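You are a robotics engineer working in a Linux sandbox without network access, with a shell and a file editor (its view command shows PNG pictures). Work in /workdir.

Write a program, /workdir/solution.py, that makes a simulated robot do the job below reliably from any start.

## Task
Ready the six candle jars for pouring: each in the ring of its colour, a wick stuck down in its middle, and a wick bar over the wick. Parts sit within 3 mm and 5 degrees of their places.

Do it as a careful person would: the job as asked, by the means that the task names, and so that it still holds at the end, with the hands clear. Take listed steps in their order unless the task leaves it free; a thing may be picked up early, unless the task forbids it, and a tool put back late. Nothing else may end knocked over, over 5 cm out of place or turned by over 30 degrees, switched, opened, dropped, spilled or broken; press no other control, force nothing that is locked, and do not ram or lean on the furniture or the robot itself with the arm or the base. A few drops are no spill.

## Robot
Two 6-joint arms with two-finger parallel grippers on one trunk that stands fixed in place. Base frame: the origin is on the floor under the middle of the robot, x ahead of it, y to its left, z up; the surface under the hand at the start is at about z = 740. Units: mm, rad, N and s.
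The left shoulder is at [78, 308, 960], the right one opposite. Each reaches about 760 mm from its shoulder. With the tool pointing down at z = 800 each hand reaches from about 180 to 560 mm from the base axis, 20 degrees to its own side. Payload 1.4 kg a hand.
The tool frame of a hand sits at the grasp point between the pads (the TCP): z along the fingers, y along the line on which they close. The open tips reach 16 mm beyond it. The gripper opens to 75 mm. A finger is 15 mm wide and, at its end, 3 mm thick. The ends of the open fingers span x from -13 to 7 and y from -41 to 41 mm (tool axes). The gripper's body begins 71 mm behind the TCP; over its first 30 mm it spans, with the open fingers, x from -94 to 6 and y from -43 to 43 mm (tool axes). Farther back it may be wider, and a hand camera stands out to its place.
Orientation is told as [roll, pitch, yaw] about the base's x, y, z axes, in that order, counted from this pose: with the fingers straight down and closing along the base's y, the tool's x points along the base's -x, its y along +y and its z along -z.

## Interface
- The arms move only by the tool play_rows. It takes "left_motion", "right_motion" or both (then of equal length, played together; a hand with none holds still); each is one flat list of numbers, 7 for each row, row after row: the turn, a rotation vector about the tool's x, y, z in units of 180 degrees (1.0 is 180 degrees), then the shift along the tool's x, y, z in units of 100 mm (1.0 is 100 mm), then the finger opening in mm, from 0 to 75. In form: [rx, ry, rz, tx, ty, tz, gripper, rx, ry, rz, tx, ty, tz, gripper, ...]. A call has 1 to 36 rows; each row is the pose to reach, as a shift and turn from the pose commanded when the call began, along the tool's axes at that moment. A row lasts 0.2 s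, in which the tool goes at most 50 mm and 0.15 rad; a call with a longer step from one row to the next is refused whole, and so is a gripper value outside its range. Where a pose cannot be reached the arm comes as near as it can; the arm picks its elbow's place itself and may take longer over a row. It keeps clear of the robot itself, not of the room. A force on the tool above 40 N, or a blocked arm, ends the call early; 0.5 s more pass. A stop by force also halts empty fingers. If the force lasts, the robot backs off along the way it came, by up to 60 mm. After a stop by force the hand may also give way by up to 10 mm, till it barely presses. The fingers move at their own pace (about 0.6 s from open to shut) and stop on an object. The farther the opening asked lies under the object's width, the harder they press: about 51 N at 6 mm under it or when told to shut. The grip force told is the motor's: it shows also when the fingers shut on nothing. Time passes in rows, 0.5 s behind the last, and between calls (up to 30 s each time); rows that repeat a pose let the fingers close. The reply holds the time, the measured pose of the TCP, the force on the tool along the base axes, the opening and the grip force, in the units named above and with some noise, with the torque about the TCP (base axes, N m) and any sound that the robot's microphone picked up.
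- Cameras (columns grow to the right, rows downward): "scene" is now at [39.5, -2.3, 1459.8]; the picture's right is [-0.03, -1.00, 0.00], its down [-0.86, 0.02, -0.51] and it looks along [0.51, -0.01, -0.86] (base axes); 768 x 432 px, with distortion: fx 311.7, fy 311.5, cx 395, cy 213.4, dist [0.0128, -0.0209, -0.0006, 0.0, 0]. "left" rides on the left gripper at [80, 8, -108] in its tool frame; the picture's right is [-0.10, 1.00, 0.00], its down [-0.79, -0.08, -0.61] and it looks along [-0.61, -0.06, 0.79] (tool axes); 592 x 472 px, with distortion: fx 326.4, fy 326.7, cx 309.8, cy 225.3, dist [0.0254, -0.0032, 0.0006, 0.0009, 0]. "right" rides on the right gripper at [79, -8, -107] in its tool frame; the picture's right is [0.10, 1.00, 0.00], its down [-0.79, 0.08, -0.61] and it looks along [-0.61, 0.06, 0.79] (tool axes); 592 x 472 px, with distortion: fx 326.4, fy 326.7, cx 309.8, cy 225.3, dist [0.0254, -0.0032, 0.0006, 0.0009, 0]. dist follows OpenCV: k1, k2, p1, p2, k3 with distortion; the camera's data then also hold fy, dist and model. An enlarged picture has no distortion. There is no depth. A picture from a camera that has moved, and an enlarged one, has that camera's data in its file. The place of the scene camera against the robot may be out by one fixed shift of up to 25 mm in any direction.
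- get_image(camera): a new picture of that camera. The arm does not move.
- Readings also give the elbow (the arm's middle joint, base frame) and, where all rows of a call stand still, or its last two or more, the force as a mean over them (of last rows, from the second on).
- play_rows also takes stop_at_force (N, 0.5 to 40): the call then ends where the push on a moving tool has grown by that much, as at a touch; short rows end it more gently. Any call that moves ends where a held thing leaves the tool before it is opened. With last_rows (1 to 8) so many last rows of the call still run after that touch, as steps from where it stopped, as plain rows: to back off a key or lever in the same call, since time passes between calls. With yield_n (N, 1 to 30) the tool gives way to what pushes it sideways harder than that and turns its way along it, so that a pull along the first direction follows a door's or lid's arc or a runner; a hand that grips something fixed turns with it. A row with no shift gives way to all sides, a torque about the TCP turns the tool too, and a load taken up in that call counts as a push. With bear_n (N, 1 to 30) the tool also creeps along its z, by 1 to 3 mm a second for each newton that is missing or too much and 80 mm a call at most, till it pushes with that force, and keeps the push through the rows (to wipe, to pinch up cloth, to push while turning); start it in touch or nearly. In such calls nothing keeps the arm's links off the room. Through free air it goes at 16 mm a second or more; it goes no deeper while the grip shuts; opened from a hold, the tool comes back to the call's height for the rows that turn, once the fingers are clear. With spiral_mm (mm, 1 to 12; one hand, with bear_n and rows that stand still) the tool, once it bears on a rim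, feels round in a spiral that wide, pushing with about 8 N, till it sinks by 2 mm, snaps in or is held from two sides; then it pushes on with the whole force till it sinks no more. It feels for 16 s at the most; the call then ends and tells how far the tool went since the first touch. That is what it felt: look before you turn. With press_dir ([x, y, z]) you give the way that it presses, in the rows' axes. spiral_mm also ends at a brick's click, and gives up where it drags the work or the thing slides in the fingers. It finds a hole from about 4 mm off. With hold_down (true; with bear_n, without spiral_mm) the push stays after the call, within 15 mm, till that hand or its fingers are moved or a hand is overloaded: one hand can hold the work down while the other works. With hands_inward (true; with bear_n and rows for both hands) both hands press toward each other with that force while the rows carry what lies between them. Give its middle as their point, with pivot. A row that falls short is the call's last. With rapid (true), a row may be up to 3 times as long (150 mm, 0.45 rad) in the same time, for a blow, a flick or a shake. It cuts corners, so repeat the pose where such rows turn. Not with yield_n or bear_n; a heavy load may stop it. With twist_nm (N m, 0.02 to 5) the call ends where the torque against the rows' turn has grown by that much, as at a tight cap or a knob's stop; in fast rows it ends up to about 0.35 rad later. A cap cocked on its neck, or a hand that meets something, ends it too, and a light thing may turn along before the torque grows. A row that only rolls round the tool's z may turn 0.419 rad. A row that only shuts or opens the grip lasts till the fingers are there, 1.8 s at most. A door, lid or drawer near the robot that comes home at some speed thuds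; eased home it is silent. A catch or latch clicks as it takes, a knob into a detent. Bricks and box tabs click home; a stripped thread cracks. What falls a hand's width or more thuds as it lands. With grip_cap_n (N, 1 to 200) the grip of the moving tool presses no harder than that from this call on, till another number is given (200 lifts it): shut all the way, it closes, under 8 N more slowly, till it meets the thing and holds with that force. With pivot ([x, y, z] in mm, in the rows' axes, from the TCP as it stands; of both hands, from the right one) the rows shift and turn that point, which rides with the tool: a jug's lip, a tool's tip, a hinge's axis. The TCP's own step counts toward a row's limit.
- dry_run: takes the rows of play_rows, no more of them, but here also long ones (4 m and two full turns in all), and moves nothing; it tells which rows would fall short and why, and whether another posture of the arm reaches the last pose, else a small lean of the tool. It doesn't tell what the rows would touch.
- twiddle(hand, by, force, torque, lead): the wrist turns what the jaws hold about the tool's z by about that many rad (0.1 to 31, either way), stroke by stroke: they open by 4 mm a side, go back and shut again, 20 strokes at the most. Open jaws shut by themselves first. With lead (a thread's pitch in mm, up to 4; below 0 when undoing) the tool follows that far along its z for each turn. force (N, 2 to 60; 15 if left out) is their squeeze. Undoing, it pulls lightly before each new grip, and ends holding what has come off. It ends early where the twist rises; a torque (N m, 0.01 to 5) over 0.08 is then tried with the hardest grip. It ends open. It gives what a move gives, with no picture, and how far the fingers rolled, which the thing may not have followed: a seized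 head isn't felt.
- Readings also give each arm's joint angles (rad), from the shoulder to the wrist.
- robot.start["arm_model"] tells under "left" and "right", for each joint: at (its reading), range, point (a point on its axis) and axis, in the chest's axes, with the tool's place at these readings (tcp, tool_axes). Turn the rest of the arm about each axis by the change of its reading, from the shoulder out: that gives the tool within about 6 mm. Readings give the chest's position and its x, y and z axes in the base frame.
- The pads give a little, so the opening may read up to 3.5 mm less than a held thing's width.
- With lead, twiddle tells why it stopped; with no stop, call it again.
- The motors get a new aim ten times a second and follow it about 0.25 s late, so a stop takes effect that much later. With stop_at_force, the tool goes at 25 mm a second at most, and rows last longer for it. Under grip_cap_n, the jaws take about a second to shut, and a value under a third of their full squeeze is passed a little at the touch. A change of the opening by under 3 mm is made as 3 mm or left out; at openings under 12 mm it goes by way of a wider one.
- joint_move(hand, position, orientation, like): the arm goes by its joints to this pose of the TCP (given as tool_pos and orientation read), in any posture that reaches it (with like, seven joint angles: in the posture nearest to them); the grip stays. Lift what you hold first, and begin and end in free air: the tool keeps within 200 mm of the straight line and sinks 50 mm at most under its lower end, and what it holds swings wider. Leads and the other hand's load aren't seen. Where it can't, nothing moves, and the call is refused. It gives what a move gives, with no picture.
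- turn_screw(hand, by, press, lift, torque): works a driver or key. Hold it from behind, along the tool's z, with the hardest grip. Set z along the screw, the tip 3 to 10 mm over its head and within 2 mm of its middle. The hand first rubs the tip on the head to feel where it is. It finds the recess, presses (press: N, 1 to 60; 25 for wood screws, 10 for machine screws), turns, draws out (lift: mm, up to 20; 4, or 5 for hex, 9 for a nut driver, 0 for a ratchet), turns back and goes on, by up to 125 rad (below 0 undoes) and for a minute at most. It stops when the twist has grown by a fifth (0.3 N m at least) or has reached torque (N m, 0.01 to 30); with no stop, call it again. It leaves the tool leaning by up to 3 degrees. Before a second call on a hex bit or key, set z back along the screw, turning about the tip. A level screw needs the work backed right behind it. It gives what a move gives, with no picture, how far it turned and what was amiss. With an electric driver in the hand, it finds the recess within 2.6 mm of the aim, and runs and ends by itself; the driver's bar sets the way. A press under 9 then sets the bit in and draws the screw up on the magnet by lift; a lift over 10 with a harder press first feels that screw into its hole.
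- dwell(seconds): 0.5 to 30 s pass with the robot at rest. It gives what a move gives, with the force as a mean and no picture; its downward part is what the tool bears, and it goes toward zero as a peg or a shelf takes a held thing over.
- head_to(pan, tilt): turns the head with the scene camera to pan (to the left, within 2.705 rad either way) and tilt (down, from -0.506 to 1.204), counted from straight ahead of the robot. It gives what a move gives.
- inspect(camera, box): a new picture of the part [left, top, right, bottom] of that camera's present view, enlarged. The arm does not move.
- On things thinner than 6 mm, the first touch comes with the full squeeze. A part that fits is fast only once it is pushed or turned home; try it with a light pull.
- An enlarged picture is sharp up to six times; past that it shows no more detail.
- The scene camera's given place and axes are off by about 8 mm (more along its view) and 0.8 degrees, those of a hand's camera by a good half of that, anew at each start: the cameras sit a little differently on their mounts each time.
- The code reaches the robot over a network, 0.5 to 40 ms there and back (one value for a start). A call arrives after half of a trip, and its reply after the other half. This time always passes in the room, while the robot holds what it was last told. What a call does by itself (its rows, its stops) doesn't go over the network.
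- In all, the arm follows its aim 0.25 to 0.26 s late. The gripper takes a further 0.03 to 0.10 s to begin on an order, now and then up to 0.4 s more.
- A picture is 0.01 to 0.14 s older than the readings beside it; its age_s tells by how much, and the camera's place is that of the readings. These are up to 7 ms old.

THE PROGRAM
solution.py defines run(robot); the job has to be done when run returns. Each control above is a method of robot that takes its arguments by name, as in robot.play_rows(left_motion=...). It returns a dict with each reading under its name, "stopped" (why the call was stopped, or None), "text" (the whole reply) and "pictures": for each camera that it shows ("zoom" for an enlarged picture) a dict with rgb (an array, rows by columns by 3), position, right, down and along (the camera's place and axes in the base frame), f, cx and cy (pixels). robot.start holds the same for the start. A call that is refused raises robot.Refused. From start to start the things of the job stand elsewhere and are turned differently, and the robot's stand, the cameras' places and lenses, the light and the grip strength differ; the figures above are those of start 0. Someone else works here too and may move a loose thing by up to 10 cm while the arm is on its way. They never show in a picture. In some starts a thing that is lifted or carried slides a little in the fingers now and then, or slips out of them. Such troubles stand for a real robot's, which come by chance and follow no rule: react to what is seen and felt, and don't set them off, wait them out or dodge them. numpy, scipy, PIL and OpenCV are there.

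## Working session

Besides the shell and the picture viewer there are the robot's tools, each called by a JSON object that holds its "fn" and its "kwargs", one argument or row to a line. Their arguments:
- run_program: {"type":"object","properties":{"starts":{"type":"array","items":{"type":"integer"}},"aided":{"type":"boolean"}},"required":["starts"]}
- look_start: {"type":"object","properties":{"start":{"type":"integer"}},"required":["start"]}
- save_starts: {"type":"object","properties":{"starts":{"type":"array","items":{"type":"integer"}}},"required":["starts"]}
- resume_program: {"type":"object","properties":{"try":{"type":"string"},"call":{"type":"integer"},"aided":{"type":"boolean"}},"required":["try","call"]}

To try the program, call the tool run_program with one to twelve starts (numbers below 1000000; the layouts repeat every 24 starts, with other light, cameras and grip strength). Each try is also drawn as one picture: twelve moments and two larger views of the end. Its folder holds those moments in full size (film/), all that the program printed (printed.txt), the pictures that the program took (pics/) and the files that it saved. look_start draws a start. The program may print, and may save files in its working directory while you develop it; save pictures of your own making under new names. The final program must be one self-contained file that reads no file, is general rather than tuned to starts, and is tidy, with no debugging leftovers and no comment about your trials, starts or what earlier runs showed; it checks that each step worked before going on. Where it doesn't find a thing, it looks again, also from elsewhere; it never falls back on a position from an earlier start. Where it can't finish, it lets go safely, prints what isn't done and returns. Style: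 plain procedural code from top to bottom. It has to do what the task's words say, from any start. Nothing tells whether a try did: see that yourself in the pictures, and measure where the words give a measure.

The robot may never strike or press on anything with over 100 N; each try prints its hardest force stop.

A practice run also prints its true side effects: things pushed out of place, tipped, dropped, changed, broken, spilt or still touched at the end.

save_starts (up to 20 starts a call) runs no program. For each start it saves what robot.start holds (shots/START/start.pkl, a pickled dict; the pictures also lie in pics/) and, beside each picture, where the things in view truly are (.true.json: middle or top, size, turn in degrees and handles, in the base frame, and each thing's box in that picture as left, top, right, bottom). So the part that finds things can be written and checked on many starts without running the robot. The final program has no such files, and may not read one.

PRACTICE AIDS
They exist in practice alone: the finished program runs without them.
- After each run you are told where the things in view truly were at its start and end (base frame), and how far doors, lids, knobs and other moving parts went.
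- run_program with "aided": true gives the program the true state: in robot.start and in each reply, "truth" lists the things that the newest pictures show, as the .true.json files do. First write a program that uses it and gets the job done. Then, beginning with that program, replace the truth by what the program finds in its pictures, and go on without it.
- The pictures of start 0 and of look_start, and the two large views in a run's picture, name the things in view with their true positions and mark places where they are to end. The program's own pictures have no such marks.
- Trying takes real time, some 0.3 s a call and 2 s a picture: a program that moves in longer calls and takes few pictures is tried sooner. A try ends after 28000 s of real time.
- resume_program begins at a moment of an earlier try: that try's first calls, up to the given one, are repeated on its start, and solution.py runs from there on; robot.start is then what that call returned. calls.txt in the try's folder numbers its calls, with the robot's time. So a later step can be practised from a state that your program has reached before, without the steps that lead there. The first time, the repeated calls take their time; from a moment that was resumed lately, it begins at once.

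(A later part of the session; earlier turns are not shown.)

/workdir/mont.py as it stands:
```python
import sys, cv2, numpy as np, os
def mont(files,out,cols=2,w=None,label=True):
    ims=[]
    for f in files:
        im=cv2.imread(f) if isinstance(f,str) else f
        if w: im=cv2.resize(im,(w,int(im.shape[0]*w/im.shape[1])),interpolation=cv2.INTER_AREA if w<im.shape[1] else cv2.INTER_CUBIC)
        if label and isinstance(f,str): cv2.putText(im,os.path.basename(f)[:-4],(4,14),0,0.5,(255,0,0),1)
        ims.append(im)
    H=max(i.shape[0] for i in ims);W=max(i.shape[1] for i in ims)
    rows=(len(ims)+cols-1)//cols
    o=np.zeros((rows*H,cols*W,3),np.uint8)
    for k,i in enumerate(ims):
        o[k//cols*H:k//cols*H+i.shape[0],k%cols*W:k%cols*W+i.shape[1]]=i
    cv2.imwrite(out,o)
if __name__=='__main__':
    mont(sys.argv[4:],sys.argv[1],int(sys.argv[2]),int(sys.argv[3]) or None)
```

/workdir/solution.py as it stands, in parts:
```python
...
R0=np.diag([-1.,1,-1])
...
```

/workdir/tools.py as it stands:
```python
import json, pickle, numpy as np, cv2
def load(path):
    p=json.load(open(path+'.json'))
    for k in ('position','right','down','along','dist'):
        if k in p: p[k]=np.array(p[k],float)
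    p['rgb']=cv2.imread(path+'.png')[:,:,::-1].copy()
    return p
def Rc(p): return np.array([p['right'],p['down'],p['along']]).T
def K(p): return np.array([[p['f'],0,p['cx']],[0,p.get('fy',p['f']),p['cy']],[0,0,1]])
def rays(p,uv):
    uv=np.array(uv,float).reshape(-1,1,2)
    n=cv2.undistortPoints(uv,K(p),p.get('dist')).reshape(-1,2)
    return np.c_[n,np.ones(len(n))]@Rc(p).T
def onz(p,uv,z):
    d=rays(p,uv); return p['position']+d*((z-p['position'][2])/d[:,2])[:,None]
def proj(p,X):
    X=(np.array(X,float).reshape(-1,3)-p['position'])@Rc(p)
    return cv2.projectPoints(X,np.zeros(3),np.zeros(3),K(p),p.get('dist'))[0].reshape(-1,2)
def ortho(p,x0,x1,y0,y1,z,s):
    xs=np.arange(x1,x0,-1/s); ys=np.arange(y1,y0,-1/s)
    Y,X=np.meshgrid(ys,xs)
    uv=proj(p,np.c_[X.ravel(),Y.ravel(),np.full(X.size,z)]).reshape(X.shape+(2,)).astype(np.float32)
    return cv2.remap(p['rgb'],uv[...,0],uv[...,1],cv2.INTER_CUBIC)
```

```bash
cd /workdir; cat > kin.py <<'EOF'
import numpy as np
from scipy.spatial.transform import Rotation as Rot
def rot(v): return Rot.from_rotvec(v).as_matrix()
class Arm:
    def __init__(s,m,chest=(0,0,960)):
        idx=[0,1,3,4,5,6]
        s.at=np.array(m['at'])[idx]; s.rng=np.array(m['range'])[idx]
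        s.pt=np.array(m['point'])[idx]+chest; s.ax=np.array(m['axis'])[idx]; s.ax/=np.linalg.norm(s.ax,axis=1)[:,None]
        s.tcp=np.array(m['tcp'])+chest; s.R=Rot.from_matrix(np.array(m['tool_axes']).T).as_matrix()
    def fk(s,q,full=False):
        R=np.eye(3);t=np.zeros(3);P=[];A=[]
        for i in range(6):
            P.append(R@s.pt[i]+t);A.append(R@s.ax[i])
            Ri=rot(s.ax[i]*(q[i]-s.at[i])); t=t+R@(s.pt[i]-Ri@s.pt[i]); R=R@Ri
        if full: return R@s.tcp+t,R@s.R,np.array(P),np.array(A)
        return R@s.tcp+t,R@s.R
EOF
python3 -c "
from kin import *
import pickle
np.set_printoptions(precision=3,suppress=True,linewidth=150)
for s in (0,1,5,30):
  d=pickle.load(open(f'shots/{s}/start.pkl','rb'))
  for h in ('left','right'):
    a=Arm(d['arm_model'][h]); p,R,P,A=a.fk([0,0,np.pi/2,np.pi/2,np.pi/2,0],True); print(s,h,p,P.ravel(), d['chest position'])
print(R,A)
for s in range(0,40,4):
  d=pickle.load(open(f'shots/{s}/start.pkl','rb'))
  for h in ('left','right'):
    R=Rot.from_euler('xyz',d[h+'_orientation']).as_matrix()@np.diag([-1,1,-1.]); p=d['pictures'][h]
    print(s,h,R.T@(p['position']-d[h+'_tool_pos']),R.T@p['along'],R.T@p['right'],p['f'],p['fy'],p['cx'],p['cy'],p['rgb'].shape)
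"; python3 mont.py v/a.png 2 0 runs/005_start0/pics/004_scene.png runs/005_start0/pics/003_right.png
```

```text
0 left [ 280.976  300.053 1043.719] [  60.     300.     919.1     80.     299.97   960.      79.971  299.945 1224.001  325.044  300.025 1283.987  364.52   300.025 1210.024  324.986
  300.031 1174.686] [0.1, 0.0, 960.0]
0 right [ 281.007 -299.933 1043.682] [  60.    -300.     919.1     80.014 -300.031  960.      80.033 -299.924 1224.019  325.022 -299.946 1283.958  364.549 -300.01  1210.01   325.048
 -300.024 1174.65 ] [0.1, 0.0, 960.0]
1 left [ 281.035  300.048 1043.704] [  60.     300.     919.1     79.942  299.985  960.      79.99   299.939 1223.973  325.027  300.016 1283.991  364.51   299.954 1210.003  325.021
  299.987 1174.683] [0.1, 0.1, 960.1]
1 right [ 281.067 -300.014 1043.738] [  60.    -300.     919.1     80.02  -299.933  960.      80.019 -299.993 1224.007  325.038 -299.992 1283.992  364.556 -300.017 1210.016  325.046
 -300.034 1174.689] [0.1, 0.1, 960.1]
5 left [ 280.984  299.947 1043.676] [  60.     300.     919.1     80.048  299.984  960.      79.991  299.94  1224.026  325.032  299.957 1283.981  364.528  299.978 1210.026  324.982
  300.026 1174.681] [0.2, -0.0, 959.9]
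5 right [ 280.919 -300.027 1043.732] [  60.    -300.     919.1     80.002 -300.01   960.      79.99  -299.96  1224.037  325.006 -300.013 1284.024  364.515 -299.985 1210.016  324.98
 -299.947 1174.721] [0.2, -0.0, 959.9]
30 left [ 280.968  299.95  1043.701] [  60.     300.     919.1     80.055  300.     960.      79.951  299.98  1224.003  325.034  299.974 1283.995  364.457  299.995 1209.984  325.022
  299.989 1174.693] [0.1, 0.1, 960.2]
30 right [ 280.938 -299.997 1043.642] [  60.    -300.     919.1     80.014 -299.926  960.      80.042 -299.937 1223.989  324.999 -299.975 1283.99   364.541 -300.046 1209.959  324.959
 -299.995 1174.68 ] [0.1, 0.1, 960.2]
[[-1.  0. -0.]
 [ 0.  1.  0.]
 [ 0.  0. -1.]] [[ 0.  0.  1.]
 [ 0.  1.  0.]
 [ 0.  1.  0.]
 [ 0.  1. -0.]
 [-1.  0.  0.]
 [-0.  0. -1.]]
0 left [  80.886    7.872 -106.986] [-0.609 -0.059  0.791] [-0.099  0.995 -0.002] 326.4 326.7 309.8 225.3 (472, 592, 3)
0 right [  79.693   -7.782 -105.271] [-0.609  0.059  0.791] [ 0.097  0.995 -0.001] 326.4 326.7 309.8 225.3 (472, 592, 3)
4 left [  79.639    9.018 -106.975] [-0.611 -0.062  0.79 ] [-0.099  0.995  0.002] 326.4 326.7 309.8 225.3 (472, 592, 3)
4 right [  79.728   -7.444 -105.911] [-0.611  0.059  0.79 ] [0.097 0.995 0.001] 326.4 326.7 309.8 225.3 (472, 592, 3)
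8 left [  81.076    8.318 -107.039] [-0.609 -0.062  0.791] [-0.097  0.995  0.003] 326.4 326.7 309.8 225.3 (472, 592, 3)
8 right [  80.101   -8.178 -106.128] [-0.609  0.059  0.791] [0.097 0.995 0.001] 326.4 326.7 309.8 225.3 (472, 592, 3)
12 left [  80.045    7.09  -107.233] [-0.609 -0.058  0.791] [-0.096  0.995 -0.001] 326.4 326.7 309.8 225.3 (472, 592, 3)
12 right [  79.918   -7.562 -106.598] [-0.608  0.06   0.791] [ 0.097  0.995 -0.   ] 326.4 326.7 309.8 225.3 (472, 592, 3)
16 left [  80.614    8.76  -106.95 ] [-0.61 -0.06  0.79] [-0.097  0.995  0.   ] 326.4 326.7 309.8 225.3 (472, 592, 3)
16 right [  79.928   -7.982 -106.184] [-0.611  0.06   0.789] [ 0.097  0.995 -0.   ] 326.4 326.7 309.8 225.3 (472, 592, 3)
20 left [  78.794    7.012 -106.565] [-0.61 -0.06  0.79] [-0.098  0.995 -0.001] 326.4 326.7 309.8 225.3 (472, 592, 3)
20 right [  79.837   -7.879 -105.973] [-0.609  0.059  0.791] [0.098 0.995 0.002] 326.4 326.7 309.8 225.3 (472, 592, 3)
24 left [  78.113    8.22  -106.206] [-0.61  -0.06   0.791] [-0.097  0.995  0.   ] 326.4 326.7 309.8 225.3 (472, 592, 3)
24 right [  79.771   -7.694 -105.89 ] [-0.61   0.059  0.79 ] [0.098 0.995 0.001] 326.4 326.7 309.8 225.3 (472, 592, 3)
28 left [  78.267    7.779 -106.817] [-0.609 -0.058  0.791] [-0.096  0.995 -0.001] 326.4 326.7 309.8 225.3 (472, 592, 3)
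28 right [  79.563   -7.698 -106.2  ] [-0.609  0.06   0.791] [ 0.098  0.995 -0.001] 326.4 326.7 309.8 225.3 (472, 592, 3)
32 left [  80.289    7.107 -107.115] [-0.611 -0.06   0.79 ] [-0.098  0.995 -0.   ] 326.4 326.7 309.8 225.3 (472, 592, 3)
32 right [  80.001   -8.263 -106.447] [-0.611  0.059  0.789] [0.096 0.995 0.   ] 326.4 326.7 309.8 225.3 (472, 592, 3)
36 left [  79.755    7.04  -107.008] [-0.609 -0.059  0.791] [-0.099  0.995 -0.002] 326.4 326.7 309.8 225.3 (472, 592, 3)
36 right [  79.83    -7.672 -106.331] [-0.61   0.058  0.791] [0.095 0.995 0.   ] 326.4 326.7 309.8 225.3 (472, 592, 3)
```

View /workdir/v/a.png

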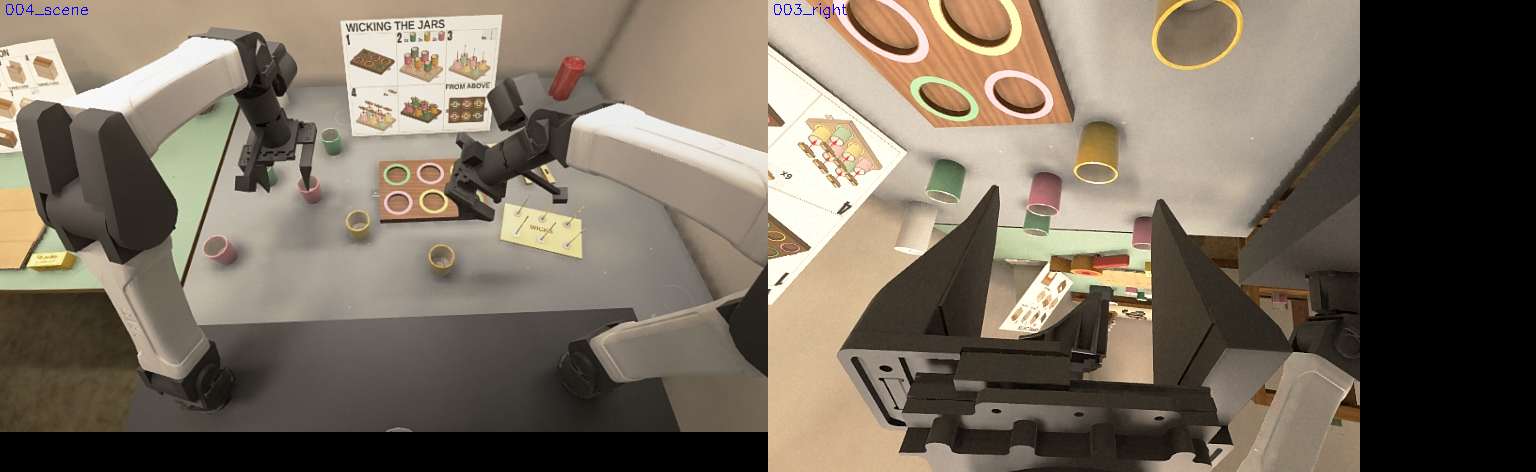

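```bash
cd /workdir; cat > base.py <<'EOF'
import numpy as np
import cv2
from scipy.spatial.transform import Rotation
DOWN = np.diag([-1.0, 1.0, -1.0])
SIDE = {"left": 1.0, "right": -1.0}
def rot(v): return Rotation.from_rotvec(v).as_matrix()
def rotvec(R): return Rotation.from_matrix(R).as_rotvec()
def rx(a):
    c, s = np.cos(a), np.sin(a); return np.array([[1, 0, 0], [0, c, -s], [0, s, c]])
def ry(a):
    c, s = np.cos(a), np.sin(a); return np.array([[c, 0, s], [0, 1, 0], [-s, 0, c]])
def rz(a):
    c, s = np.cos(a), np.sin(a); return np.array([[c, -s, 0], [s, c, 0], [0, 0, 1]])
H=np.pi/2
def fk(hand, q, full=False):
    """q: yaw, shoulder, elbow, wrist pitch, wrist swing, roll; all 0 with the tool down"""
    P=[np.array([60, 300*SIDE[hand], 960.0])]; A=[np.array([0,0,1.])]
    R = rz(q[0]); P.append(P[-1]+R@[20,0,0]); A.append(R[:,1])
    R = R@ry(q[1]); P.append(P[-1]+R@[0,0,264]); A.append(R[:,1])
    R = R@ry(q[2]); P.append(P[-1]+R@[245,0,60]); A.append(R[:,1])
    R = R@ry(q[3]); P.append(P[-1]+R@[0,0,-74]); A.append(R[:,0])
    R = R@rx(q[4]); P.append(P[-1]); A.append(R[:,2])
    R = R@rz(q[5]); p=P[-1]+R@[-44,0,-166.3]
    if full: return p,R@DOWN,np.array(P),np.array(A)
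    return p, R@DOWN
FORE=np.hypot(245,60); BEND=np.arctan2(245,60)
def ik(hand,p,R):
    Rh=R@DOWN
    w=p-Rh@[-44,0,-166.3]-[60,300*SIDE[hand],960]
    a=np.arctan2(w[1],w[0])
    M=rz(-a)@Rh
    d,e,f=np.arctan2(M[0,2],M[2,2]),-np.arcsin(M[1,2]),np.arctan2(M[1,0],M[1,1])
    r=np.hypot(w[0],w[1])-20+74*np.sin(d); z=w[2]+74*np.cos(d)
    L=np.hypot(r,z); c=(L*L-264**2-FORE**2)/(2*264*FORE)
    if abs(c)>1: return None
    g=np.arccos(c)
    b=np.arctan2(r,z)-np.arctan2(FORE*np.sin(g),264+FORE*np.cos(g))
    return np.array([a,b,g-BEND,d-b-(g-BEND),e,f])
LO=np.array([-2.5,-1.53,-BEND,-1.536-H,-1.53,-2.059]); HI=np.array([2.5,2.05,3.05-H,1.536-H,1.53,2.059])
def qread(hand,r):
    j=r[hand+'_joint angles']; s=SIDE[hand]
    return np.array([-s*j[0],j[1],j[3]-H,j[4]-H,s*(j[5]-H),s*j[6]])
def read(hand,r): return np.array(r[hand+'_tool_pos']), Rotation.from_euler('xyz',r[hand+'_orientation']).as_matrix()@DOWN
def tool(yaw,tilt,roll=0): return rz(yaw)@ry(-tilt)@rx(roll)@DOWN
def rows_for(p0,R0,poses,grip):
    out=[]
    for p,R in poses: out+=list(rotvec(R0.T@R)/np.pi)+list(R0.T@(p-p0)/100)+[grip]
    return [float(v) for v in out]
EOF
python3 -c "
from base import *
import pickle
np.set_printoptions(precision=4,suppress=True,linewidth=150)
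for s in (0,1,5,30):
  d=pickle.load(open(f'shots/{s}/start.pkl','rb'))
  for h in ('left','right'):
    q=qread(h,d); p,R=read(h,d); print(ik(h,p,R)-q, fk(h,q)[0]-p)
"
cat > exp1.py <<'EOF'
import pickle
def run(robot):
    rng=np.random.default_rng(1)
    log=[]
    th=robot.start['truth']
    park={h:np.array([0.9*SIDE[h],-0.2,0.2,-0.25,0,0]) for h in SIDE}
    cmd={}
    for h in SIDE:
        p,R=fk(h,park[h]); robot.joint_move(hand=h,position=[float(v) for v in p],orientation=[float(v) for v in Rotation.from_matrix(R@DOWN).as_euler('xyz')]); cmd[h]=park[h]
    robot.head_to(pan=0,tilt=0.98)
    r=robot.get_image(camera='scene'); log.append(('scene',r))
    for box in ([300,130,500,243],[450,110,650,223],[450,180,650,293],[180,110,380,223],[180,190,380,303],[330,200,530,313]):
        log.append(('scene',robot.inspect(camera='scene',box=box)))
    def goq(h,q):
        q0=cmd[h]; n=int(np.ceil(max(np.abs(q-q0).sum()/0.13,np.linalg.norm(fk(h,q)[0]-fk(h,q0)[0])/35,1)))
        qs=[q0+(q-q0)*(i+1)/n for i in range(n)]
        for i in range(0,n,30):
            part=qs[i:i+30]
            r=robot.play_rows(**{h+'_motion':rows_for(*fk(h,cmd[h]),[fk(h,x) for x in part+[part[-1]]],75)}); cmd[h]=part[-1]
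            if r['stopped']: print(r['stopped'])
        return r
    B=np.array([535,BY,760.])
    for h in SIDE:
        qs=[]
        while len(qs)<30:
            p=np.array([rng.uniform(300,600),BY+rng.uniform(-250,250),rng.uniform(890,980)])
            R=tool(rng.uniform(-1.7,1.7),rng.uniform(-0.4,0.8),rng.uniform(-.15,.15))
            q=ik(h,p,R)
            if q is None or (q<LO+[0,0,.3,.05,.05,.05]).any() or (q>HI-.05).any(): continue
            c=p+R@[80,0,-107]; v=R.T@(B-c); v/=np.linalg.norm(v)
            if v@[-.33,0,.944]<np.cos(.2) or c[2]<900: continue
            qs.append(q)
        order=[]; cur=cmd[h]
        while qs:
            i=int(np.argmin([np.abs(q-cur).max() for q in qs])); cur=qs.pop(i); order.append(cur)
        for q in order:
            r=goq(h,q); im=robot.get_image(camera=h)
            r['cmd']=q; r['pictures']=im['pictures']; log.append((h,r))
        goq(h,park[h])
    pickle.dump(log,open('log.pkl','wb'))
EOF
(cat base.py; echo "BY=-117"; cat exp1.py) > solution.py
```

```text
[0.0003 0.0012 0.0004 0.0002 0.     0.0017] [0.1337 0.0546 0.3686]
[-0.0003 -0.0003 -0.0006  0.0014 -0.0001  0.0004] [ 0.2229 -0.0729 -0.2617]
[-0.0002  0.0005 -0.0005  0.0013  0.0002  0.0002] [ 0.1865 -0.0614 -0.0108]
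[ 0.0007 -0.0014 -0.0002 -0.0007  0.0012 -0.0007] [-0.4283 -0.1838 -0.323 ]
[-0.0001 -0.0016  0.0005 -0.0021  0.0003 -0.0009] [-0.2862  0.112  -0.2423]
[ 0.0003  0.0003  0.0017 -0.0004  0.0002 -0.0003] [ 0.2304 -0.291   0.4468]
[-0.0014  0.0017 -0.0004  0.0002 -0.0003  0.0003] [-0.239   0.3525  0.301 ]
[-0.0007 -0.0002  0.0011  0.0011  0.0005  0.0007] [ 0.4608 -0.274   0.1839]
```

{"fn": "run_program", "kwargs": {
  "starts": [0,24],
  "aided": true
}}

```text
start 0: the program ran to its end; ended at 195 s after 137 calls; force stops 0; side effects: none; picture: runs/006_start0/film.png
truly, at the start (base frame, mm): candle jar middle [517.0, 211.0, 770.0], turned -45.0 degrees; tabbed wick middle [377.0, -306.0, 789.0], turned -108.0 degrees; wick bar middle [559.0, -293.0, 747.0], turned 13.0 degrees; candle jar middle [303.0, -108.0, 770.0], turned 122.0 degrees; tabbed wick middle [359.0, -363.0, 789.0], turned -108.0 degrees; wick bar middle [562.0, -372.0, 747.0], turned 5.0 degrees; candle jar middle [685.0, 166.0, 770.0], turned -120.0 degrees; tabbed wick middle [340.0, -420.0, 789.0], turned -108.0 degrees; wick bar middle [663.0, -318.0, 747.0], turned -85.0 degrees; candle jar middle [578.0, 342.0, 770.0], turned -28.0 degrees; tabbed wick middle [434.0, -324.0, 789.0], turned -108.0 degrees; wick bar middle [560.0, -430.0, 747.0], turned 10.0 degrees; candle jar middle [350.0, 404.0, 770.0], turned -88.0 degrees; tabbed wick middle [416.0, -381.0, 789.0], turned -108.0 degrees; wick bar middle [656.0, -503.0, 747.0], turned -13.0 degrees; candle jar middle [402.0, 80.0, 770.0], turned 150.0 degrees
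truly, at the end (base frame, mm): candle jar middle [517.0, 211.0, 770.0], turned -45.0 degrees; tabbed wick middle [377.0, -306.0, 789.0], turned -108.0 degrees; wick bar middle [559.0, -293.0, 747.0], turned 13.0 degrees; candle jar middle [303.0, -108.0, 770.0], turned 122.0 degrees; tabbed wick middle [359.0, -363.0, 789.0], turned -108.0 degrees; wick bar middle [562.0, -372.0, 747.0], turned 5.0 degrees; candle jar middle [685.0, 166.0, 770.0], turned -120.0 degrees; tabbed wick middle [340.0, -420.0, 789.0], turned -108.0 degrees; wick bar middle [663.0, -318.0, 747.0], turned -85.0 degrees; candle jar middle [578.0, 342.0, 770.0], turned -28.0 degrees; tabbed wick middle [434.0, -324.0, 789.0], turned -108.0 degrees; wick bar middle [560.0, -430.0, 747.0], turned 10.0 degrees; candle jar middle [350.0, 404.0, 770.0], turned -88.0 degrees; tabbed wick middle [416.0, -381.0, 789.0], turned -108.0 degrees; wick bar middle [656.0, -503.0, 747.0], turned -13.0 degrees; candle jar middle [402.0, 80.0, 770.0], turned 150.0 degrees

start 24: the program ran to its end; ended at 193 s after 137 calls; force stops 0; side effects: none; picture: runs/006_start24/film.png
truly, at the start (base frame, mm): candle jar middle [517.0, 211.0, 770.0], turned -45.0 degrees; tabbed wick middle [377.0, -305.0, 789.0], turned -108.0 degrees; wick bar middle [559.0, -293.0, 747.0], turned 13.0 degrees; candle jar middle [303.0, -108.0, 770.0], turned 122.0 degrees; tabbed wick middle [359.0, -362.0, 789.0], turned -108.0 degrees; wick bar middle [562.0, -372.0, 747.0], turned 5.0 degrees; candle jar middle [685.0, 166.0, 770.0], turned -120.0 degrees; tabbed wick middle [340.0, -419.0, 789.0], turned -108.0 degrees; wick bar middle [663.0, -318.0, 747.0], turned -85.0 degrees;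 candle jar middle [578.0, 342.0, 770.0], turned -28.0 degrees; tabbed wick middle [434.0, -324.0, 789.0], turned -108.0 degrees; wick bar middle [560.0, -430.0, 747.0], turned 10.0 degrees; candle jar middle [350.0, 404.0, 770.0], turned -88.0 degrees; tabbed wick middle [416.0, -381.0, 789.0], turned -108.0 degrees; wick bar middle [656.0, -502.0, 747.0], turned -13.0 degrees; candle jar middle [402.0, 80.0, 770.0], turned 150.0 degrees
truly, at the end (base frame, mm): candle jar middle [517.0, 211.0, 770.0], turned -45.0 degrees; tabbed wick middle [377.0, -305.0, 789.0], turned -108.0 degrees; wick bar middle [559.0, -293.0, 747.0], turned 13.0 degrees; candle jar middle [303.0, -108.0, 770.0], turned 122.0 degrees; tabbed wick middle [359.0, -362.0, 789.0], turned -108.0 degrees; wick bar middle [562.0, -372.0, 747.0], turned 5.0 degrees; candle jar middle [685.0, 166.0, 770.0], turned -120.0 degrees; tabbed wick middle [340.0, -419.0, 789.0], turned -108.0 degrees; wick bar middle [663.0, -318.0, 747.0], turned -85.0 degrees; candle jar middle [578.0, 342.0, 770.0], turned -28.0 degrees; tabbed wick middle [434.0, -324.0, 789.0], turned -108.0 degrees; wick bar middle [560.0, -430.0, 747.0], turned 10.0 degrees; candle jar middle [350.0, 404.0, 770.0], turned -88.0 degrees; tabbed wick middle [416.0, -381.0, 789.0], turned -108.0 degrees; wick bar middle [656.0, -502.0, 747.0], turned -13.0 degrees; candle jar middle [402.0, 80.0, 770.0], turned 150.0 degrees
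```

```bash
cd /workdir; ls runs/006_start0; python3 -c "
import pickle,cv2,numpy as np
from mont import mont
L=pickle.load(open('runs/006_start0/log.pkl','rb'))
ims=[r['pictures'][h]['rgb'][:,:,::-1] for h,r in L if h!='scene'][::5]
mont(ims,'v/a.png',4,380)
print(L[8][1].keys()); print([ (t['name'],t['centre'],t['size']) for h,r in L for t in r['truth'] if t['name'] not in ('candle jar','wick bar','tabbed wick')][:8])
print(set(t['name'] for h,r in L for t in r['truth']))
"
```

```text
calls.txt
film
film.png
log.pkl
pics
printed.txt
solution.py
dict_keys(['stopped', 'text', 'time_s', 'left_tool_pos', 'left_orientation', 'left_wrist_force', 'left_wrist_torque', 'left_width', 'left_grasp_force', 'left_joint angles', 'left_elbow', 'right_tool_pos', 'right_orientation', 'right_wrist_force', 'right_wrist_torque', 'right_width', 'right_grasp_force', 'right_joint angles', 'right_elbow', "left joints allow a turn about the tool's z of", 'chest position', 'chest axes', 'head pan, tilt', 'truth', 'pictures', 'cmd'])
[]
{'candle jar', 'wick bar', 'tabbed wick'}
```

View /workdir/v/a.png

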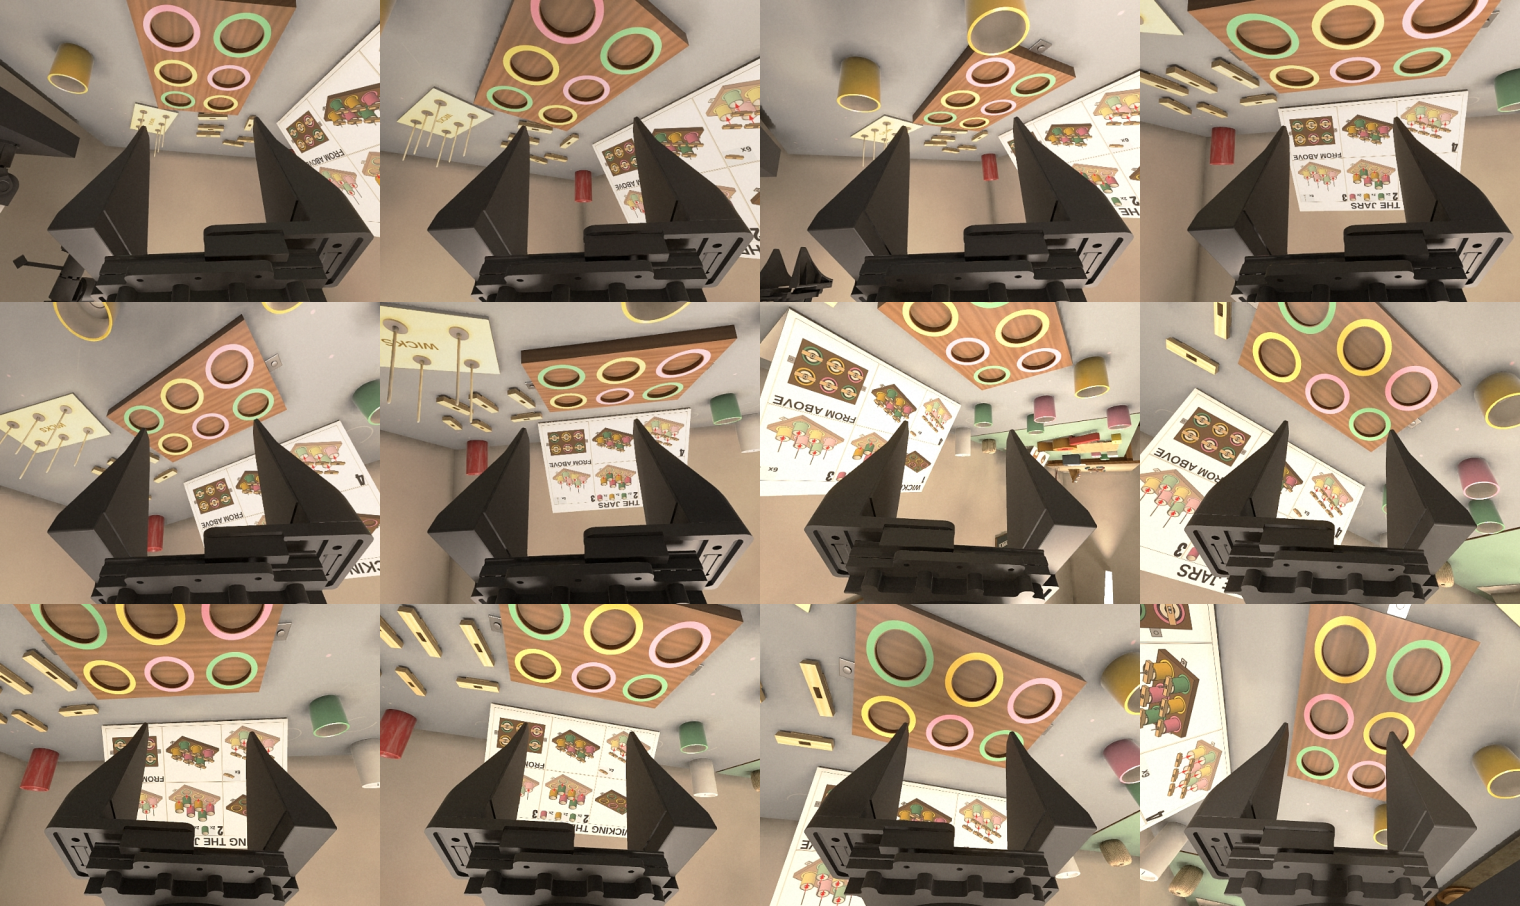

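```bash
cd /workdir; cat > an1.py <<'EOF'
from base import *
from tools import *
import sys
from scipy.ndimage import map_coordinates
from scipy.optimize import least_squares
np.set_printoptions(precision=2,suppress=True,linewidth=170)
def pj(p,c,R,X):
    v=(X-c)@R; n=v[:,:2]/v[:,2:]
    if 'dist' in p:
        k1,k2,p1,p2,_=p['dist']; r2=(n**2).sum(1); x,y=n.T; g=1+k1*r2+k2*r2*r2
        n=np.c_[x*g+2*p1*x*y+p2*(r2+2*x*x),y*g+p1*(r2+2*y*y)+2*p2*x*y]
    return n*[p['f'],p.get('fy',p['f'])]+[p['cx'],p['cy']]
def samp(im,uv): return map_coordinates(im,[uv[...,1],uv[...,0]],order=1,mode='constant',cval=np.nan)
PITCH=94
def rings(B,pitch=PITCH): return np.array([B+[i*pitch/2,j*pitch,0] for i in(-1,1) for j in (-1,0,1)])
def circ(C,r,n=48):
    a=np.arange(n)*2*np.pi/n; u=np.c_[np.cos(a),np.sin(a),0*a]
    return (C[:,None]+r*u).reshape(-1,3), np.tile(np.c_[-u[:,1],u[:,0],0*a],(len(C),1)), np.tile(u,(len(C),1))
def fitrings(p,B,span=44):
    G=cv2.GaussianBlur(p['rgb'][...,1].astype(np.float32),(0,0),0.7)
    c,R=p['position'].copy(),Rc(p); R=Rotation.from_matrix(R).as_matrix()
    C=rings(B); best=(-1e9,)
    Gs=cv2.GaussianBlur(G,(0,0),1.5)
    sh=np.array([(i,j) for i in range(-span,span+1,2) for j in range(-span,span+1,2)])
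    for roll in np.radians([-6,-4,-2,0,2,4,6]):
      for dz in (-12,0,12):
        R1=R@rz(roll); c1=c+R[:,2]*dz
        a,b,d=[pj(p,c1,R1,circ(C,r,16)[0]) for r in (34,43,25)]
        va,vb,vd=[samp(Gs,x[None]+sh[:,None]) for x in (a,b,d)]
        s=np.nansum(np.clip(va-np.maximum(vb,vd),-20,40),1); i=np.argmax(s)
        if s[i]>best[0]: best=(s[i],c1,R1,a+sh[i])
    _,c,R,uv=best
    X=circ(C,34,16)[0]; ok=(uv[:,0]>0)&(uv[:,0]<G.shape[1])&(uv[:,1]>0)&(uv[:,1]<G.shape[0])
    w=least_squares(lambda w:(pj(p,c,R@rot(w),X[ok])-uv[ok]).ravel(),np.zeros(3)).x; R=R@rot(w)
    for rad in (8,6,4,2.5,2):
        Xs,Ns,Us,rr=[],[],[],[]
        for r,pol in ((38,-1),(30,1)):
            X,T,U=circ(C,r); uv=pj(p,c,R,X); t=pj(p,c,R,X+T*.5)-uv; n=np.c_[t[:,1],-t[:,0]]/np.linalg.norm(t,axis=1)[:,None]
            n*=np.sign(((pj(p,c,R,X+U*.5)-uv)*n).sum(1))[:,None]
            s=np.arange(-rad-1,rad+1.01,.25); v=samp(G,uv[:,None]+n[:,None]*s[:,None]); g=pol*(v[:,4:]-v[:,:-4]); s=s[2:-2]
            ok=np.isfinite(g).all(1); g=np.nan_to_num(g); i=g.argmax(1); ok&=(g.max(1)>8)&(i>1)&(i<len(s)-2)
            wt=np.clip(g-0.5*g.max(1)[:,None],0,None)*(np.abs(s-s[i][:,None])<2)+1e-9; off=(wt*s).sum(1)/wt.sum(1)
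            ok&=samp(G,uv-pol*n*2.5)>55 if r==38 else True
            Xs.append(X[ok]);Ns.append(n[ok]);Us.append((uv+n*off[:,None])[ok]); rr.append(np.full(ok.sum(),pol))
        X,N,U,rr=map(np.concatenate,(Xs,Ns,Us,rr))
        f=lambda x:((pj(p,c+x[:3],R@rot(x[3:6]/300),X)-U)*N).sum(1)-x[6]*rr
        o=least_squares(f,np.zeros(7),loss='cauchy',f_scale=rad/8); c=c+o.x[:3]; R=R@rot(o.x[3:6]/300)
    return c,R,np.median(np.abs(o.fun)),(np.abs(o.fun)<.5).sum(),o.x[6]
if __name__=='__main__':
  for run in sys.argv[1:]:
    L=pickle.load(open(f'runs/{run}/log.pkl','rb')); B=np.array([535,-117,760.]); out=[]
    for h,r in L:
        if h=='scene': continue
        p=r['pictures'][h]; c,R,med,n,b=fitrings(p,B)
        out.append((h,r['cmd'],read(h,r),p['position'],Rc(p),c,R,n,r[h+'_wrist_force']))
        if len(out)%3==0: print(h,c-p['position'],np.degrees(rotvec(R@Rc(p).T)),round(med,2),n,round(b,2),np.degrees(r['cmd']))
    pickle.dump(out,open(f'v/{run}.pkl','wb'))
EOF
python3 an1.py 006_start0 006_start24
```

```text
left [13.36  5.41  9.77] [1.48 1.35 0.54] 0.25 459 0.33 [-25.87  40.88 -39.93 -17.05 -23.08 -45.85]
left [10.99  3.16  7.06] [1.31 1.14 0.59] 0.3 365 0.38 [-33.65  36.91 -15.84 -49.93 -10.92 -13.42]
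left [8.45 3.6  7.55] [1.24 1.29 0.34] 0.21 448 0.31 [-28.87  14.22  17.3  -65.65 -19.89 -17.56]
left [5.07 3.66 7.75] [0.85 1.24 0.2 ] 0.2 511 0.28 [-29.68  -9.66  34.68 -66.8   -3.55  -3.54]
left [6.68 0.15 3.35] [1.35 0.34 0.38] 0.26 425 0.33 [-61.39  18.48   3.45 -57.19  22.78  30.35]
left [ 8.08 -2.36  5.82] [1.31 0.75 0.49] 0.32 299 0.46 [-36.22  56.48 -49.77 -34.19  -1.96   8.64]
left [ 8.38 -1.59  8.84] [1.42 0.66 0.64] 0.25 440 0.33 [-46.26  41.8  -43.23 -13.07   5.31  16.2 ]
left [ 7.14 -3.82  4.42] [1.28 0.23 0.51] 0.25 449 0.33 [-56.52  41.52 -39.26 -13.41  21.33  50.17]
left [8.71 0.44 2.41] [1.38 1.01 0.16] 0.34 320 0.37 [-45.67  31.14   1.27 -74.92   5.28   2.81]
left [13.36  4.67  7.98] [1.26 1.46 0.27] 0.24 472 0.3 [-21.48  31.44 -10.32 -43.54 -25.64 -56.29]
right [ 12.79 -22.8   15.83] [-1.49 -2.31  4.16] 0.28 303 0.38 [ 21.26  18.14  -0.69 -40.     8.2   35.51]
right [  5.98 -17.7   16.89] [-0.79 -1.09  4.61] 0.33 338 0.44 [ 27.28  48.7  -48.34  -6.98  -8.3   -1.03]
right [ -1.45 -14.99  12.06] [-1.65 -1.07  4.47] 0.34 367 0.46 [ 33.02  32.67 -15.75 -32.31 -12.73 -28.95]
right [ -7.64 -11.4    8.69] [-2.23 -1.3   4.12] 0.24 444 0.36 [ 39.99  15.05   7.53 -41.41 -18.31 -50.02]
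right [ -7.24 -11.17   7.58] [-2.63 -1.1   4.15] 0.34 363 0.37 [ 32.25  23.61   8.06 -56.74 -19.63 -41.56]
right [  3.38 -22.4   12.24] [-2.17 -2.28  3.97] 0.27 407 0.33 [ 23.36   7.49  25.87 -59.96   1.07  11.8 ]
right [  2.53 -19.23  13.03] [-0.64 -1.97  4.48] 0.33 354 0.38 [ 19.24  40.69 -23.14 -23.48   3.55  -8.85]
right [-10.5   -2.38   3.21] [-2.68  0.11  3.4 ] 0.2 501 0.34 [ 64.31  37.42 -15.79 -15.74 -44.23 -90.66]
right [ 22.49 -25.85  10.79] [-0.61 -3.35  4.21] 0.23 497 0.32 [ -9.87  43.17 -28.14 -13.47  32.53  85.05]
right [ 17.78 -26.81  10.71] [-1.14 -3.81  3.88] 0.21 486 0.31 [-14.93  15.96  15.53 -32.91  38.67  88.47]
left [ 5.73 12.16 16.16] [1.34 0.63 0.52] 0.23 463 0.91 [-25.87  40.88 -39.93 -17.05 -23.08 -45.85]
left [ 0.64  7.56 13.14] [1.49 0.46 0.61] 0.27 380 0.94 [-33.65  36.91 -15.84 -49.93 -10.92 -13.42]
left [-0.85  9.46 11.92] [1.33 0.62 0.49] 0.25 464 0.78 [-28.87  14.22  17.3  -65.65 -19.89 -17.56]
left [-6.26  6.98 10.98] [1.15 0.61 0.16] 0.21 520 0.81 [-29.68  -9.66  34.68 -66.8   -3.55  -3.54]
left [-5.29  1.87  7.  ] [ 1.8  -0.21  0.32] 0.24 434 0.83 [-61.39  18.48   3.45 -57.19  22.78  30.35]
left [-1.07  0.44 12.16] [1.69 0.38 0.26] 0.33 292 0.96 [-36.22  56.48 -49.77 -34.19  -1.96   8.64]
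left [-1.21 -0.27 15.46] [1.69 0.06 0.29] 0.22 466 0.82 [-46.26  41.8  -43.23 -13.07   5.31  16.2 ]
left [-3.1  -6.14 11.04] [ 1.88 -0.09  0.2 ] 0.2 449 0.83 [-56.52  41.52 -39.26 -13.41  21.33  50.17]
left [-2.79  4.33  6.46] [1.65 0.4  0.2 ] 0.28 335 0.74 [-45.67  31.14   1.27 -74.92   5.28   2.81]
left [ 6.08 12.22 13.16] [1.06 0.81 0.27] 0.23 479 0.93 [-21.48  31.44 -10.32 -43.54 -25.64 -56.29]
right [ 12.82 -18.68  13.65] [-1.52 -1.96  4.16] 0.3 298 0.51 [ 21.26  18.14  -0.69 -40.     8.2   35.51]
right [  7.58 -14.81  13.48] [-0.69 -0.74  4.52] 0.35 321 0.56 [ 27.28  48.7  -48.34  -6.98  -8.3   -1.03]
right [  1.78 -12.91   9.24] [-1.39 -0.79  4.43] 0.36 350 0.56 [ 33.02  32.67 -15.75 -32.31 -12.73 -28.95]
right [ -3.31 -10.72   6.75] [-1.98 -1.01  4.2 ] 0.27 427 0.48 [ 39.99  15.05   7.53 -41.41 -18.31 -50.02]
right [ -2.77 -10.22   6.15] [-2.35 -0.82  4.2 ] 0.33 352 0.58 [ 32.25  23.61   8.06 -56.74 -19.63 -41.56]
right [  5.36 -18.26  10.42] [-2.05 -1.92  3.94] 0.28 383 0.49 [ 23.36   7.49  25.87 -59.96   1.07  11.8 ]
right [  4.96 -16.33  10.05] [-0.44 -1.63  4.47] 0.37 330 0.54 [ 19.24  40.69 -23.14 -23.48   3.55  -8.85]
right [-6.31 -2.96  3.02] [-2.34  0.38  3.5 ] 0.25 470 0.5 [ 64.31  37.42 -15.79 -15.74 -44.23 -90.66]
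right [ 20.83 -21.74   9.87] [-0.73 -3.15  4.23] 0.25 426 0.51 [ -9.87  43.17 -28.14 -13.47  32.53  85.05]
right [ 16.18 -22.02   9.43] [-1.19 -3.53  3.92] 0.24 436 0.52 [-14.93  15.96  15.53 -32.91  38.67  88.47]
```

```bash
cd /workdir; cat > an2.py <<'EOF'
from base import *
import pickle,sys
from scipy.optimize import least_squares
np.set_printoptions(precision=2,suppress=True,linewidth=170)
def torques(h,q):
    p,R,P,A=fk(h,q,True)
    ms=[(1.47,(P[1]+P[2])/2,1),(0.98,(P[2]+P[3])/2,2),(0.47,(P[3]+P[4])/2,3),(0.4,P[4],4),(0.6,p+R@[-40,0,-100],5)]
    t=np.zeros(6)
    for m,c,k in ms:
        for j in range(k+1): t[j]+=A[j]@np.cross((c-P[j])/1000,[0,0,-9.81*m])
    return t
def study(run,mode):
    D=[d for d in pickle.load(open(f'v/{run}.pkl','rb')) if d[7]>280]
    rec=[];prev={}
    for h,cmd,(p,R),cp,cR,c,Rt,n,F in D:
        q=ik(h,p,R); dirn=np.sign(cmd-prev.get(h,cmd)); prev[h]=cmd
        rec.append((h,q,cmd,R.T@(cp-p),R.T@cR,c,Rt,torques(h,q),dirn))
    B0=np.array([535,-117,760.])
    def f(x,ret=False):
        out=[]
        for h,q,cmd,mc,mR,c,Rt,tq,dirn in rec:
            y=x[5:].reshape(2,-1)[int(h=='right')]
            dq=y[:6]/300
            if 'f' in mode: dq=dq+y[12:18]*tq/1000
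            if 'b' in mode: dq=dq+y[18:24]*np.tanh(tq/0.1)/300
            if 'd' in mode: dq=dq+y[24:30]*dirn/300
            if 's' in mode: dq=dq+y[30:36]*q/300
            p,R=fk(h,q+dq); cm=p+R@(mc+y[6:9]); Rm=R@rot(y[9:12]/300)@mR
            Rb=rz(x[3]/300); ct=B0+x[:3]+Rb@(c-B0)*(1+x[4]/100)
            Rm=Rotation.from_matrix(Rm).as_matrix()
            # compare where the board is seen
            e=(cm+Rm@((Rb@Rt).T@(B0+x[:3]-ct)))-(B0+x[:3])
            out.append(np.r_[e,rotvec(Rm@(Rb@Rt).T)*100])
        out=np.array(out)
        if ret: return out
        return np.r_[out.ravel(),x*0.02]
    o=least_squares(f,np.zeros(5+72),loss='soft_l1'); e=f(o.x,True)
    print(run,mode,len(rec),'rms',np.sqrt((e**2).mean(0))*[1,1,1,.573,.573,.573],'board',B0+o.x[:3],o.x[3:5])
    for y in o.x[5:].reshape(2,-1):
        print('   off',np.degrees(y[:6]/300),'mount',y[6:9],np.degrees(y[9:12]/300))
        for k,i,sc in (('f',12,1),('b',18,.191),('d',24,.191),('s',30,1/3)):
            if k in mode: print('    ',k,y[i:i+6]*sc)
for run in sys.argv[2:]:
    for mode in sys.argv[1].split(','): study(run,mode)
EOF
python3 an2.py o,f,fb,fbd,fbds 006_start0; python3 an2.py fbd 006_start24
```

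```text
006_start0 o 58 rms [0.86 1.06 0.58 0.23 0.22 0.18] board [ 520.12 -106.3   752.11] [ 5.46 -1.94]
   off [0.66 0.68 0.37 0.51 0.38 1.71] mount [ 4.55 -0.2  -1.91] [-0.23  0.05  1.09]
   off [ 0.76 -0.03  1.18 -1.9  -0.37  1.55] mount [ 9.78 -8.44 -9.44] [ 0.   -0.45 -3.53]
006_start0 f 58 rms [0.82 1.02 0.47 0.22 0.25 0.18] board [ 517.07 -104.83  757.99] [ 6.06 -2.18]
   off [ 0.6  -0.83  1.26  0.92  0.34  2.02] mount [ 3.78 -0.45 -2.28] [-0.33  0.13  1.28]
     f [ 0.    1.12 -2.19  6.47  4.24  0.71]
   off [ 1.03 -1.19  1.78 -1.45 -0.36  1.09] mount [  8.9   -8.73 -10.89] [ 0.07 -0.37 -3.88]
     f [-0.    1.02 -1.84  3.42 -6.95  0.28]
006_start0 fb 58 rms [0.82 1.01 0.47 0.22 0.25 0.18] board [ 516.96 -104.91  757.92] [ 5.96 -2.18]
   off [ 0.59 -0.4   0.63  1.49  0.34  1.98] mount [ 3.84 -0.52 -2.39] [-0.32  0.15  1.25]
     f [ 0.    1.1  -2.13  6.07  7.86  0.31]
     b [ 0.   -0.39  0.62 -0.59 -0.05  1.71]
   off [ 1.02 -0.6   0.95 -1.5  -0.36  1.05] mount [  8.89  -8.74 -10.95] [ 0.07 -0.38 -3.91]
     f [-0.    1.03 -2.06  2.44 -9.5   0.14]
     b [ 0.   -0.6   0.95  0.04  0.04  0.6 ]
006_start0 fbd 58 rms [0.39 0.37 0.35 0.22 0.24 0.13] board [ 519.16 -105.98  757.47] [ 4.   -2.54]
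   off [ 0.66  0.   -0.12  1.82  0.33  1.49] mount [ 2.61  0.45 -0.81] [-0.06  0.01  1.14]
     f [ 0.    0.68  0.43  7.86 14.62 -0.04]
     b [ 0.    0.   -0.12 -0.72  0.05 -0.28]
     d [-0.15 -0.03 -0.   -0.01 -0.04 -0.01]
   off [ 0.85 -0.4   0.49 -1.33 -0.38  2.25] mount [ 8.89 -5.05 -8.84] [ 0.15 -0.4  -2.54]
     f [ -0.     0.76  -0.53   4.65 -15.31   0.04]
     b [-0.   -0.4   0.49  0.02  0.12  0.19]
     d [-0.16 -0.04 -0.   -0.01 -0.04 -0.02]
006_start0 fbds 58 rms [0.34 0.38 0.35 0.21 0.24 0.13] board [ 519.67 -106.95  758.12] [ 3.63 -2.63]
   off [ 0.36 -0.02  0.06  1.51  0.34  1.39] mount [ 2.14  0.34 -2.05] [-0.06  0.07  1.06]
     f [ 0.    1.96 -1.57 13.51  2.4   0.01]
     b [ 0.   -0.02  0.06 -0.5  -0.01 -0.07]
     d [-0.14 -0.03 -0.   -0.01 -0.03  0.  ]
     s [-0.61 -1.12  0.11  0.51 -0.6  -0.32]
   off [ 0.74 -0.55  0.46 -1.26 -0.38  2.34] mount [ 8.67 -4.97 -8.64] [ 0.14 -0.37 -2.49]
     f [  0.     1.54  -0.61   3.74 -15.11  -0.01]
     b [-0.   -0.55  0.46  0.01  0.12 -0.02]
     d [-0.16 -0.04 -0.   -0.01 -0.04  0.01]
     s [-0.04 -0.47  0.06 -0.06  0.05 -0.18]
006_start24 fbd 58 rms [0.42 0.4  0.43 0.23 0.24 0.14] board [ 520.79 -107.82  757.1 ] [ 2.92 -2.42]
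   off [ 0.47  0.14 -0.17  1.87  0.33  0.31] mount [ 7.28 -4.54 -9.69] [-0.53 -0.37  0.36]
     f [ 0.    0.43  0.4   7.27 14.16 -0.01]
     b [ 0.    0.14 -0.17 -0.72  0.06  0.  ]
     d [-0.16 -0.03 -0.   -0.02 -0.07 -0.03]
   off [ 0.55 -0.26  0.43 -1.34 -0.27  2.63] mount [ 6.2  -2.35 -5.9 ] [-0.04 -0.19 -2.16]
     f [  0.     0.51  -0.45   2.48 -12.87   0.15]
     b [-0.   -0.26  0.43  0.06  0.07  0.53]
     d [-0.15 -0.04 -0.   -0.01 -0.03 -0.03]
```

```bash
cd /workdir; sed -i 's/^PITCH=94/PITCH=92/; s/((38,-1),(30,1))/((37,-1),(29,1))/; s/r==38/r==37/; s/(34,43,25)/(33,42,24)/; s/circ(C,34,16)/circ(C,33,16)/' an1.py; python3 an1.py 006_start0 006_start24 | awk 'NR%6==0'; python3 an2.py d,fd,fbd 006_start0; python3 an2.py fd 006_start24
```

```text
left [12.48 -4.94  0.94] [1.21 0.99 0.35] 0.17 396 0.32 [-36.22  56.48 -49.77 -34.19  -1.96   8.64]
right [  9.97 -15.77   9.94] [-0.87 -1.    4.57] 0.15 487 0.32 [ 27.28  48.7  -48.34  -6.98  -8.3   -1.03]
right [-2.01 -7.01 -0.96] [-2.69  0.13  3.4 ] 0.14 559 0.3 [ 64.31  37.42 -15.79 -15.74 -44.23 -90.66]
left [ 0.94 -0.57  5.39] [1.12 0.65 0.13] 0.14 573 0.77 [-29.68  -9.66  34.68 -66.8   -3.55  -3.54]
left [8.02 4.11 7.45] [1.01 0.86 0.22] 0.14 544 0.86 [-21.48  31.44 -10.32 -43.54 -25.64 -56.29]
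right [ 11.26 -15.23   5.45] [-2.03 -1.86  3.97] 0.16 506 0.41 [ 23.36   7.49  25.87 -59.96   1.07  11.8 ]
006_start0 d 60 rms [0.49 0.35 0.43 0.21 0.18 0.1 ] board [ 520.29 -106.36  755.97] [3.65 0.04]
   off [ 0.65  0.79 -0.15  0.89  0.38  1.27] mount [ 2.95  0.86 -2.5 ] [0.02 0.09 0.95]
     d [-0.16 -0.02 -0.01 -0.01 -0.04 -0.04]
   off [ 0.84 -0.03  0.69 -1.4  -0.4   2.77] mount [ 8.85 -4.15 -9.78] [ 0.16 -0.43 -1.96]
     d [-0.16 -0.02 -0.   -0.01 -0.03 -0.02]
006_start0 fd 60 rms [0.36 0.36 0.35 0.19 0.2  0.1 ] board [ 518.89 -106.38  758.91] [ 3.72 -0.16]
   off [ 0.58  0.01 -0.4   1.23  0.35  1.38] mount [ 2.19  0.58 -1.34] [-0.02  0.01  1.01]
     f [ 0.    0.62  0.68  6.4  18.7   0.01]
     d [-0.15 -0.03  0.   -0.01 -0.03 -0.03]
   off [ 0.88 -0.84  0.68 -1.18 -0.4   2.2 ] mount [  8.31  -5.19 -10.  ] [ 0.17 -0.37 -2.53]
     f [ 0.    0.83  0.22  3.69 -4.97  0.01]
     d [-0.16 -0.04 -0.01 -0.02 -0.04 -0.02]
006_start0 fbd 60 rms [0.34 0.34 0.35 0.19 0.2  0.09] board [ 518.94 -106.24  758.44] [ 3.73 -0.19]
   off [ 0.6  -0.01 -0.18  1.87  0.35  1.37] mount [ 2.26  0.6  -0.93] [-0.02 -0.01  1.01]
     f [ 0.    0.65  0.66  7.11 14.05 -0.03]
     b [-0.   -0.01 -0.18 -0.68  0.07  0.09]
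     d [-0.15 -0.03  0.   -0.01 -0.03 -0.02]
   off [ 0.88 -0.43  0.41 -1.22 -0.4   2.04] mount [ 8.25 -5.49 -9.43] [ 0.17 -0.41 -2.69]
     f [  0.     0.84  -0.24   4.52 -18.05   0.02]
     b [ 0.   -0.43  0.42  0.03  0.19  0.19]
     d [-0.17 -0.04 -0.   -0.01 -0.04 -0.02]
006_start24 fd 60 rms [0.39 0.4  0.4  0.2  0.2  0.1 ] board [ 520.47 -107.68  758.34] [ 2.88 -0.08]
   off [ 0.43  0.27 -0.5   1.26  0.35  0.37] mount [  6.88  -4.01 -10.41] [-0.49 -0.35  0.39]
     f [ 0.    0.43  0.72  5.57 17.11  0.05]
     d [-0.16 -0.03 -0.   -0.01 -0.06 -0.03]
   off [ 0.63 -0.55  0.41 -1.14 -0.29  2.8 ] mount [ 5.64 -2.01 -6.57] [-0.02 -0.15 -1.91]
     f [-0.    0.59  0.65  3.12 -5.53  0.24]
     d [-0.15 -0.04 -0.01 -0.02 -0.03 -0.03]
```

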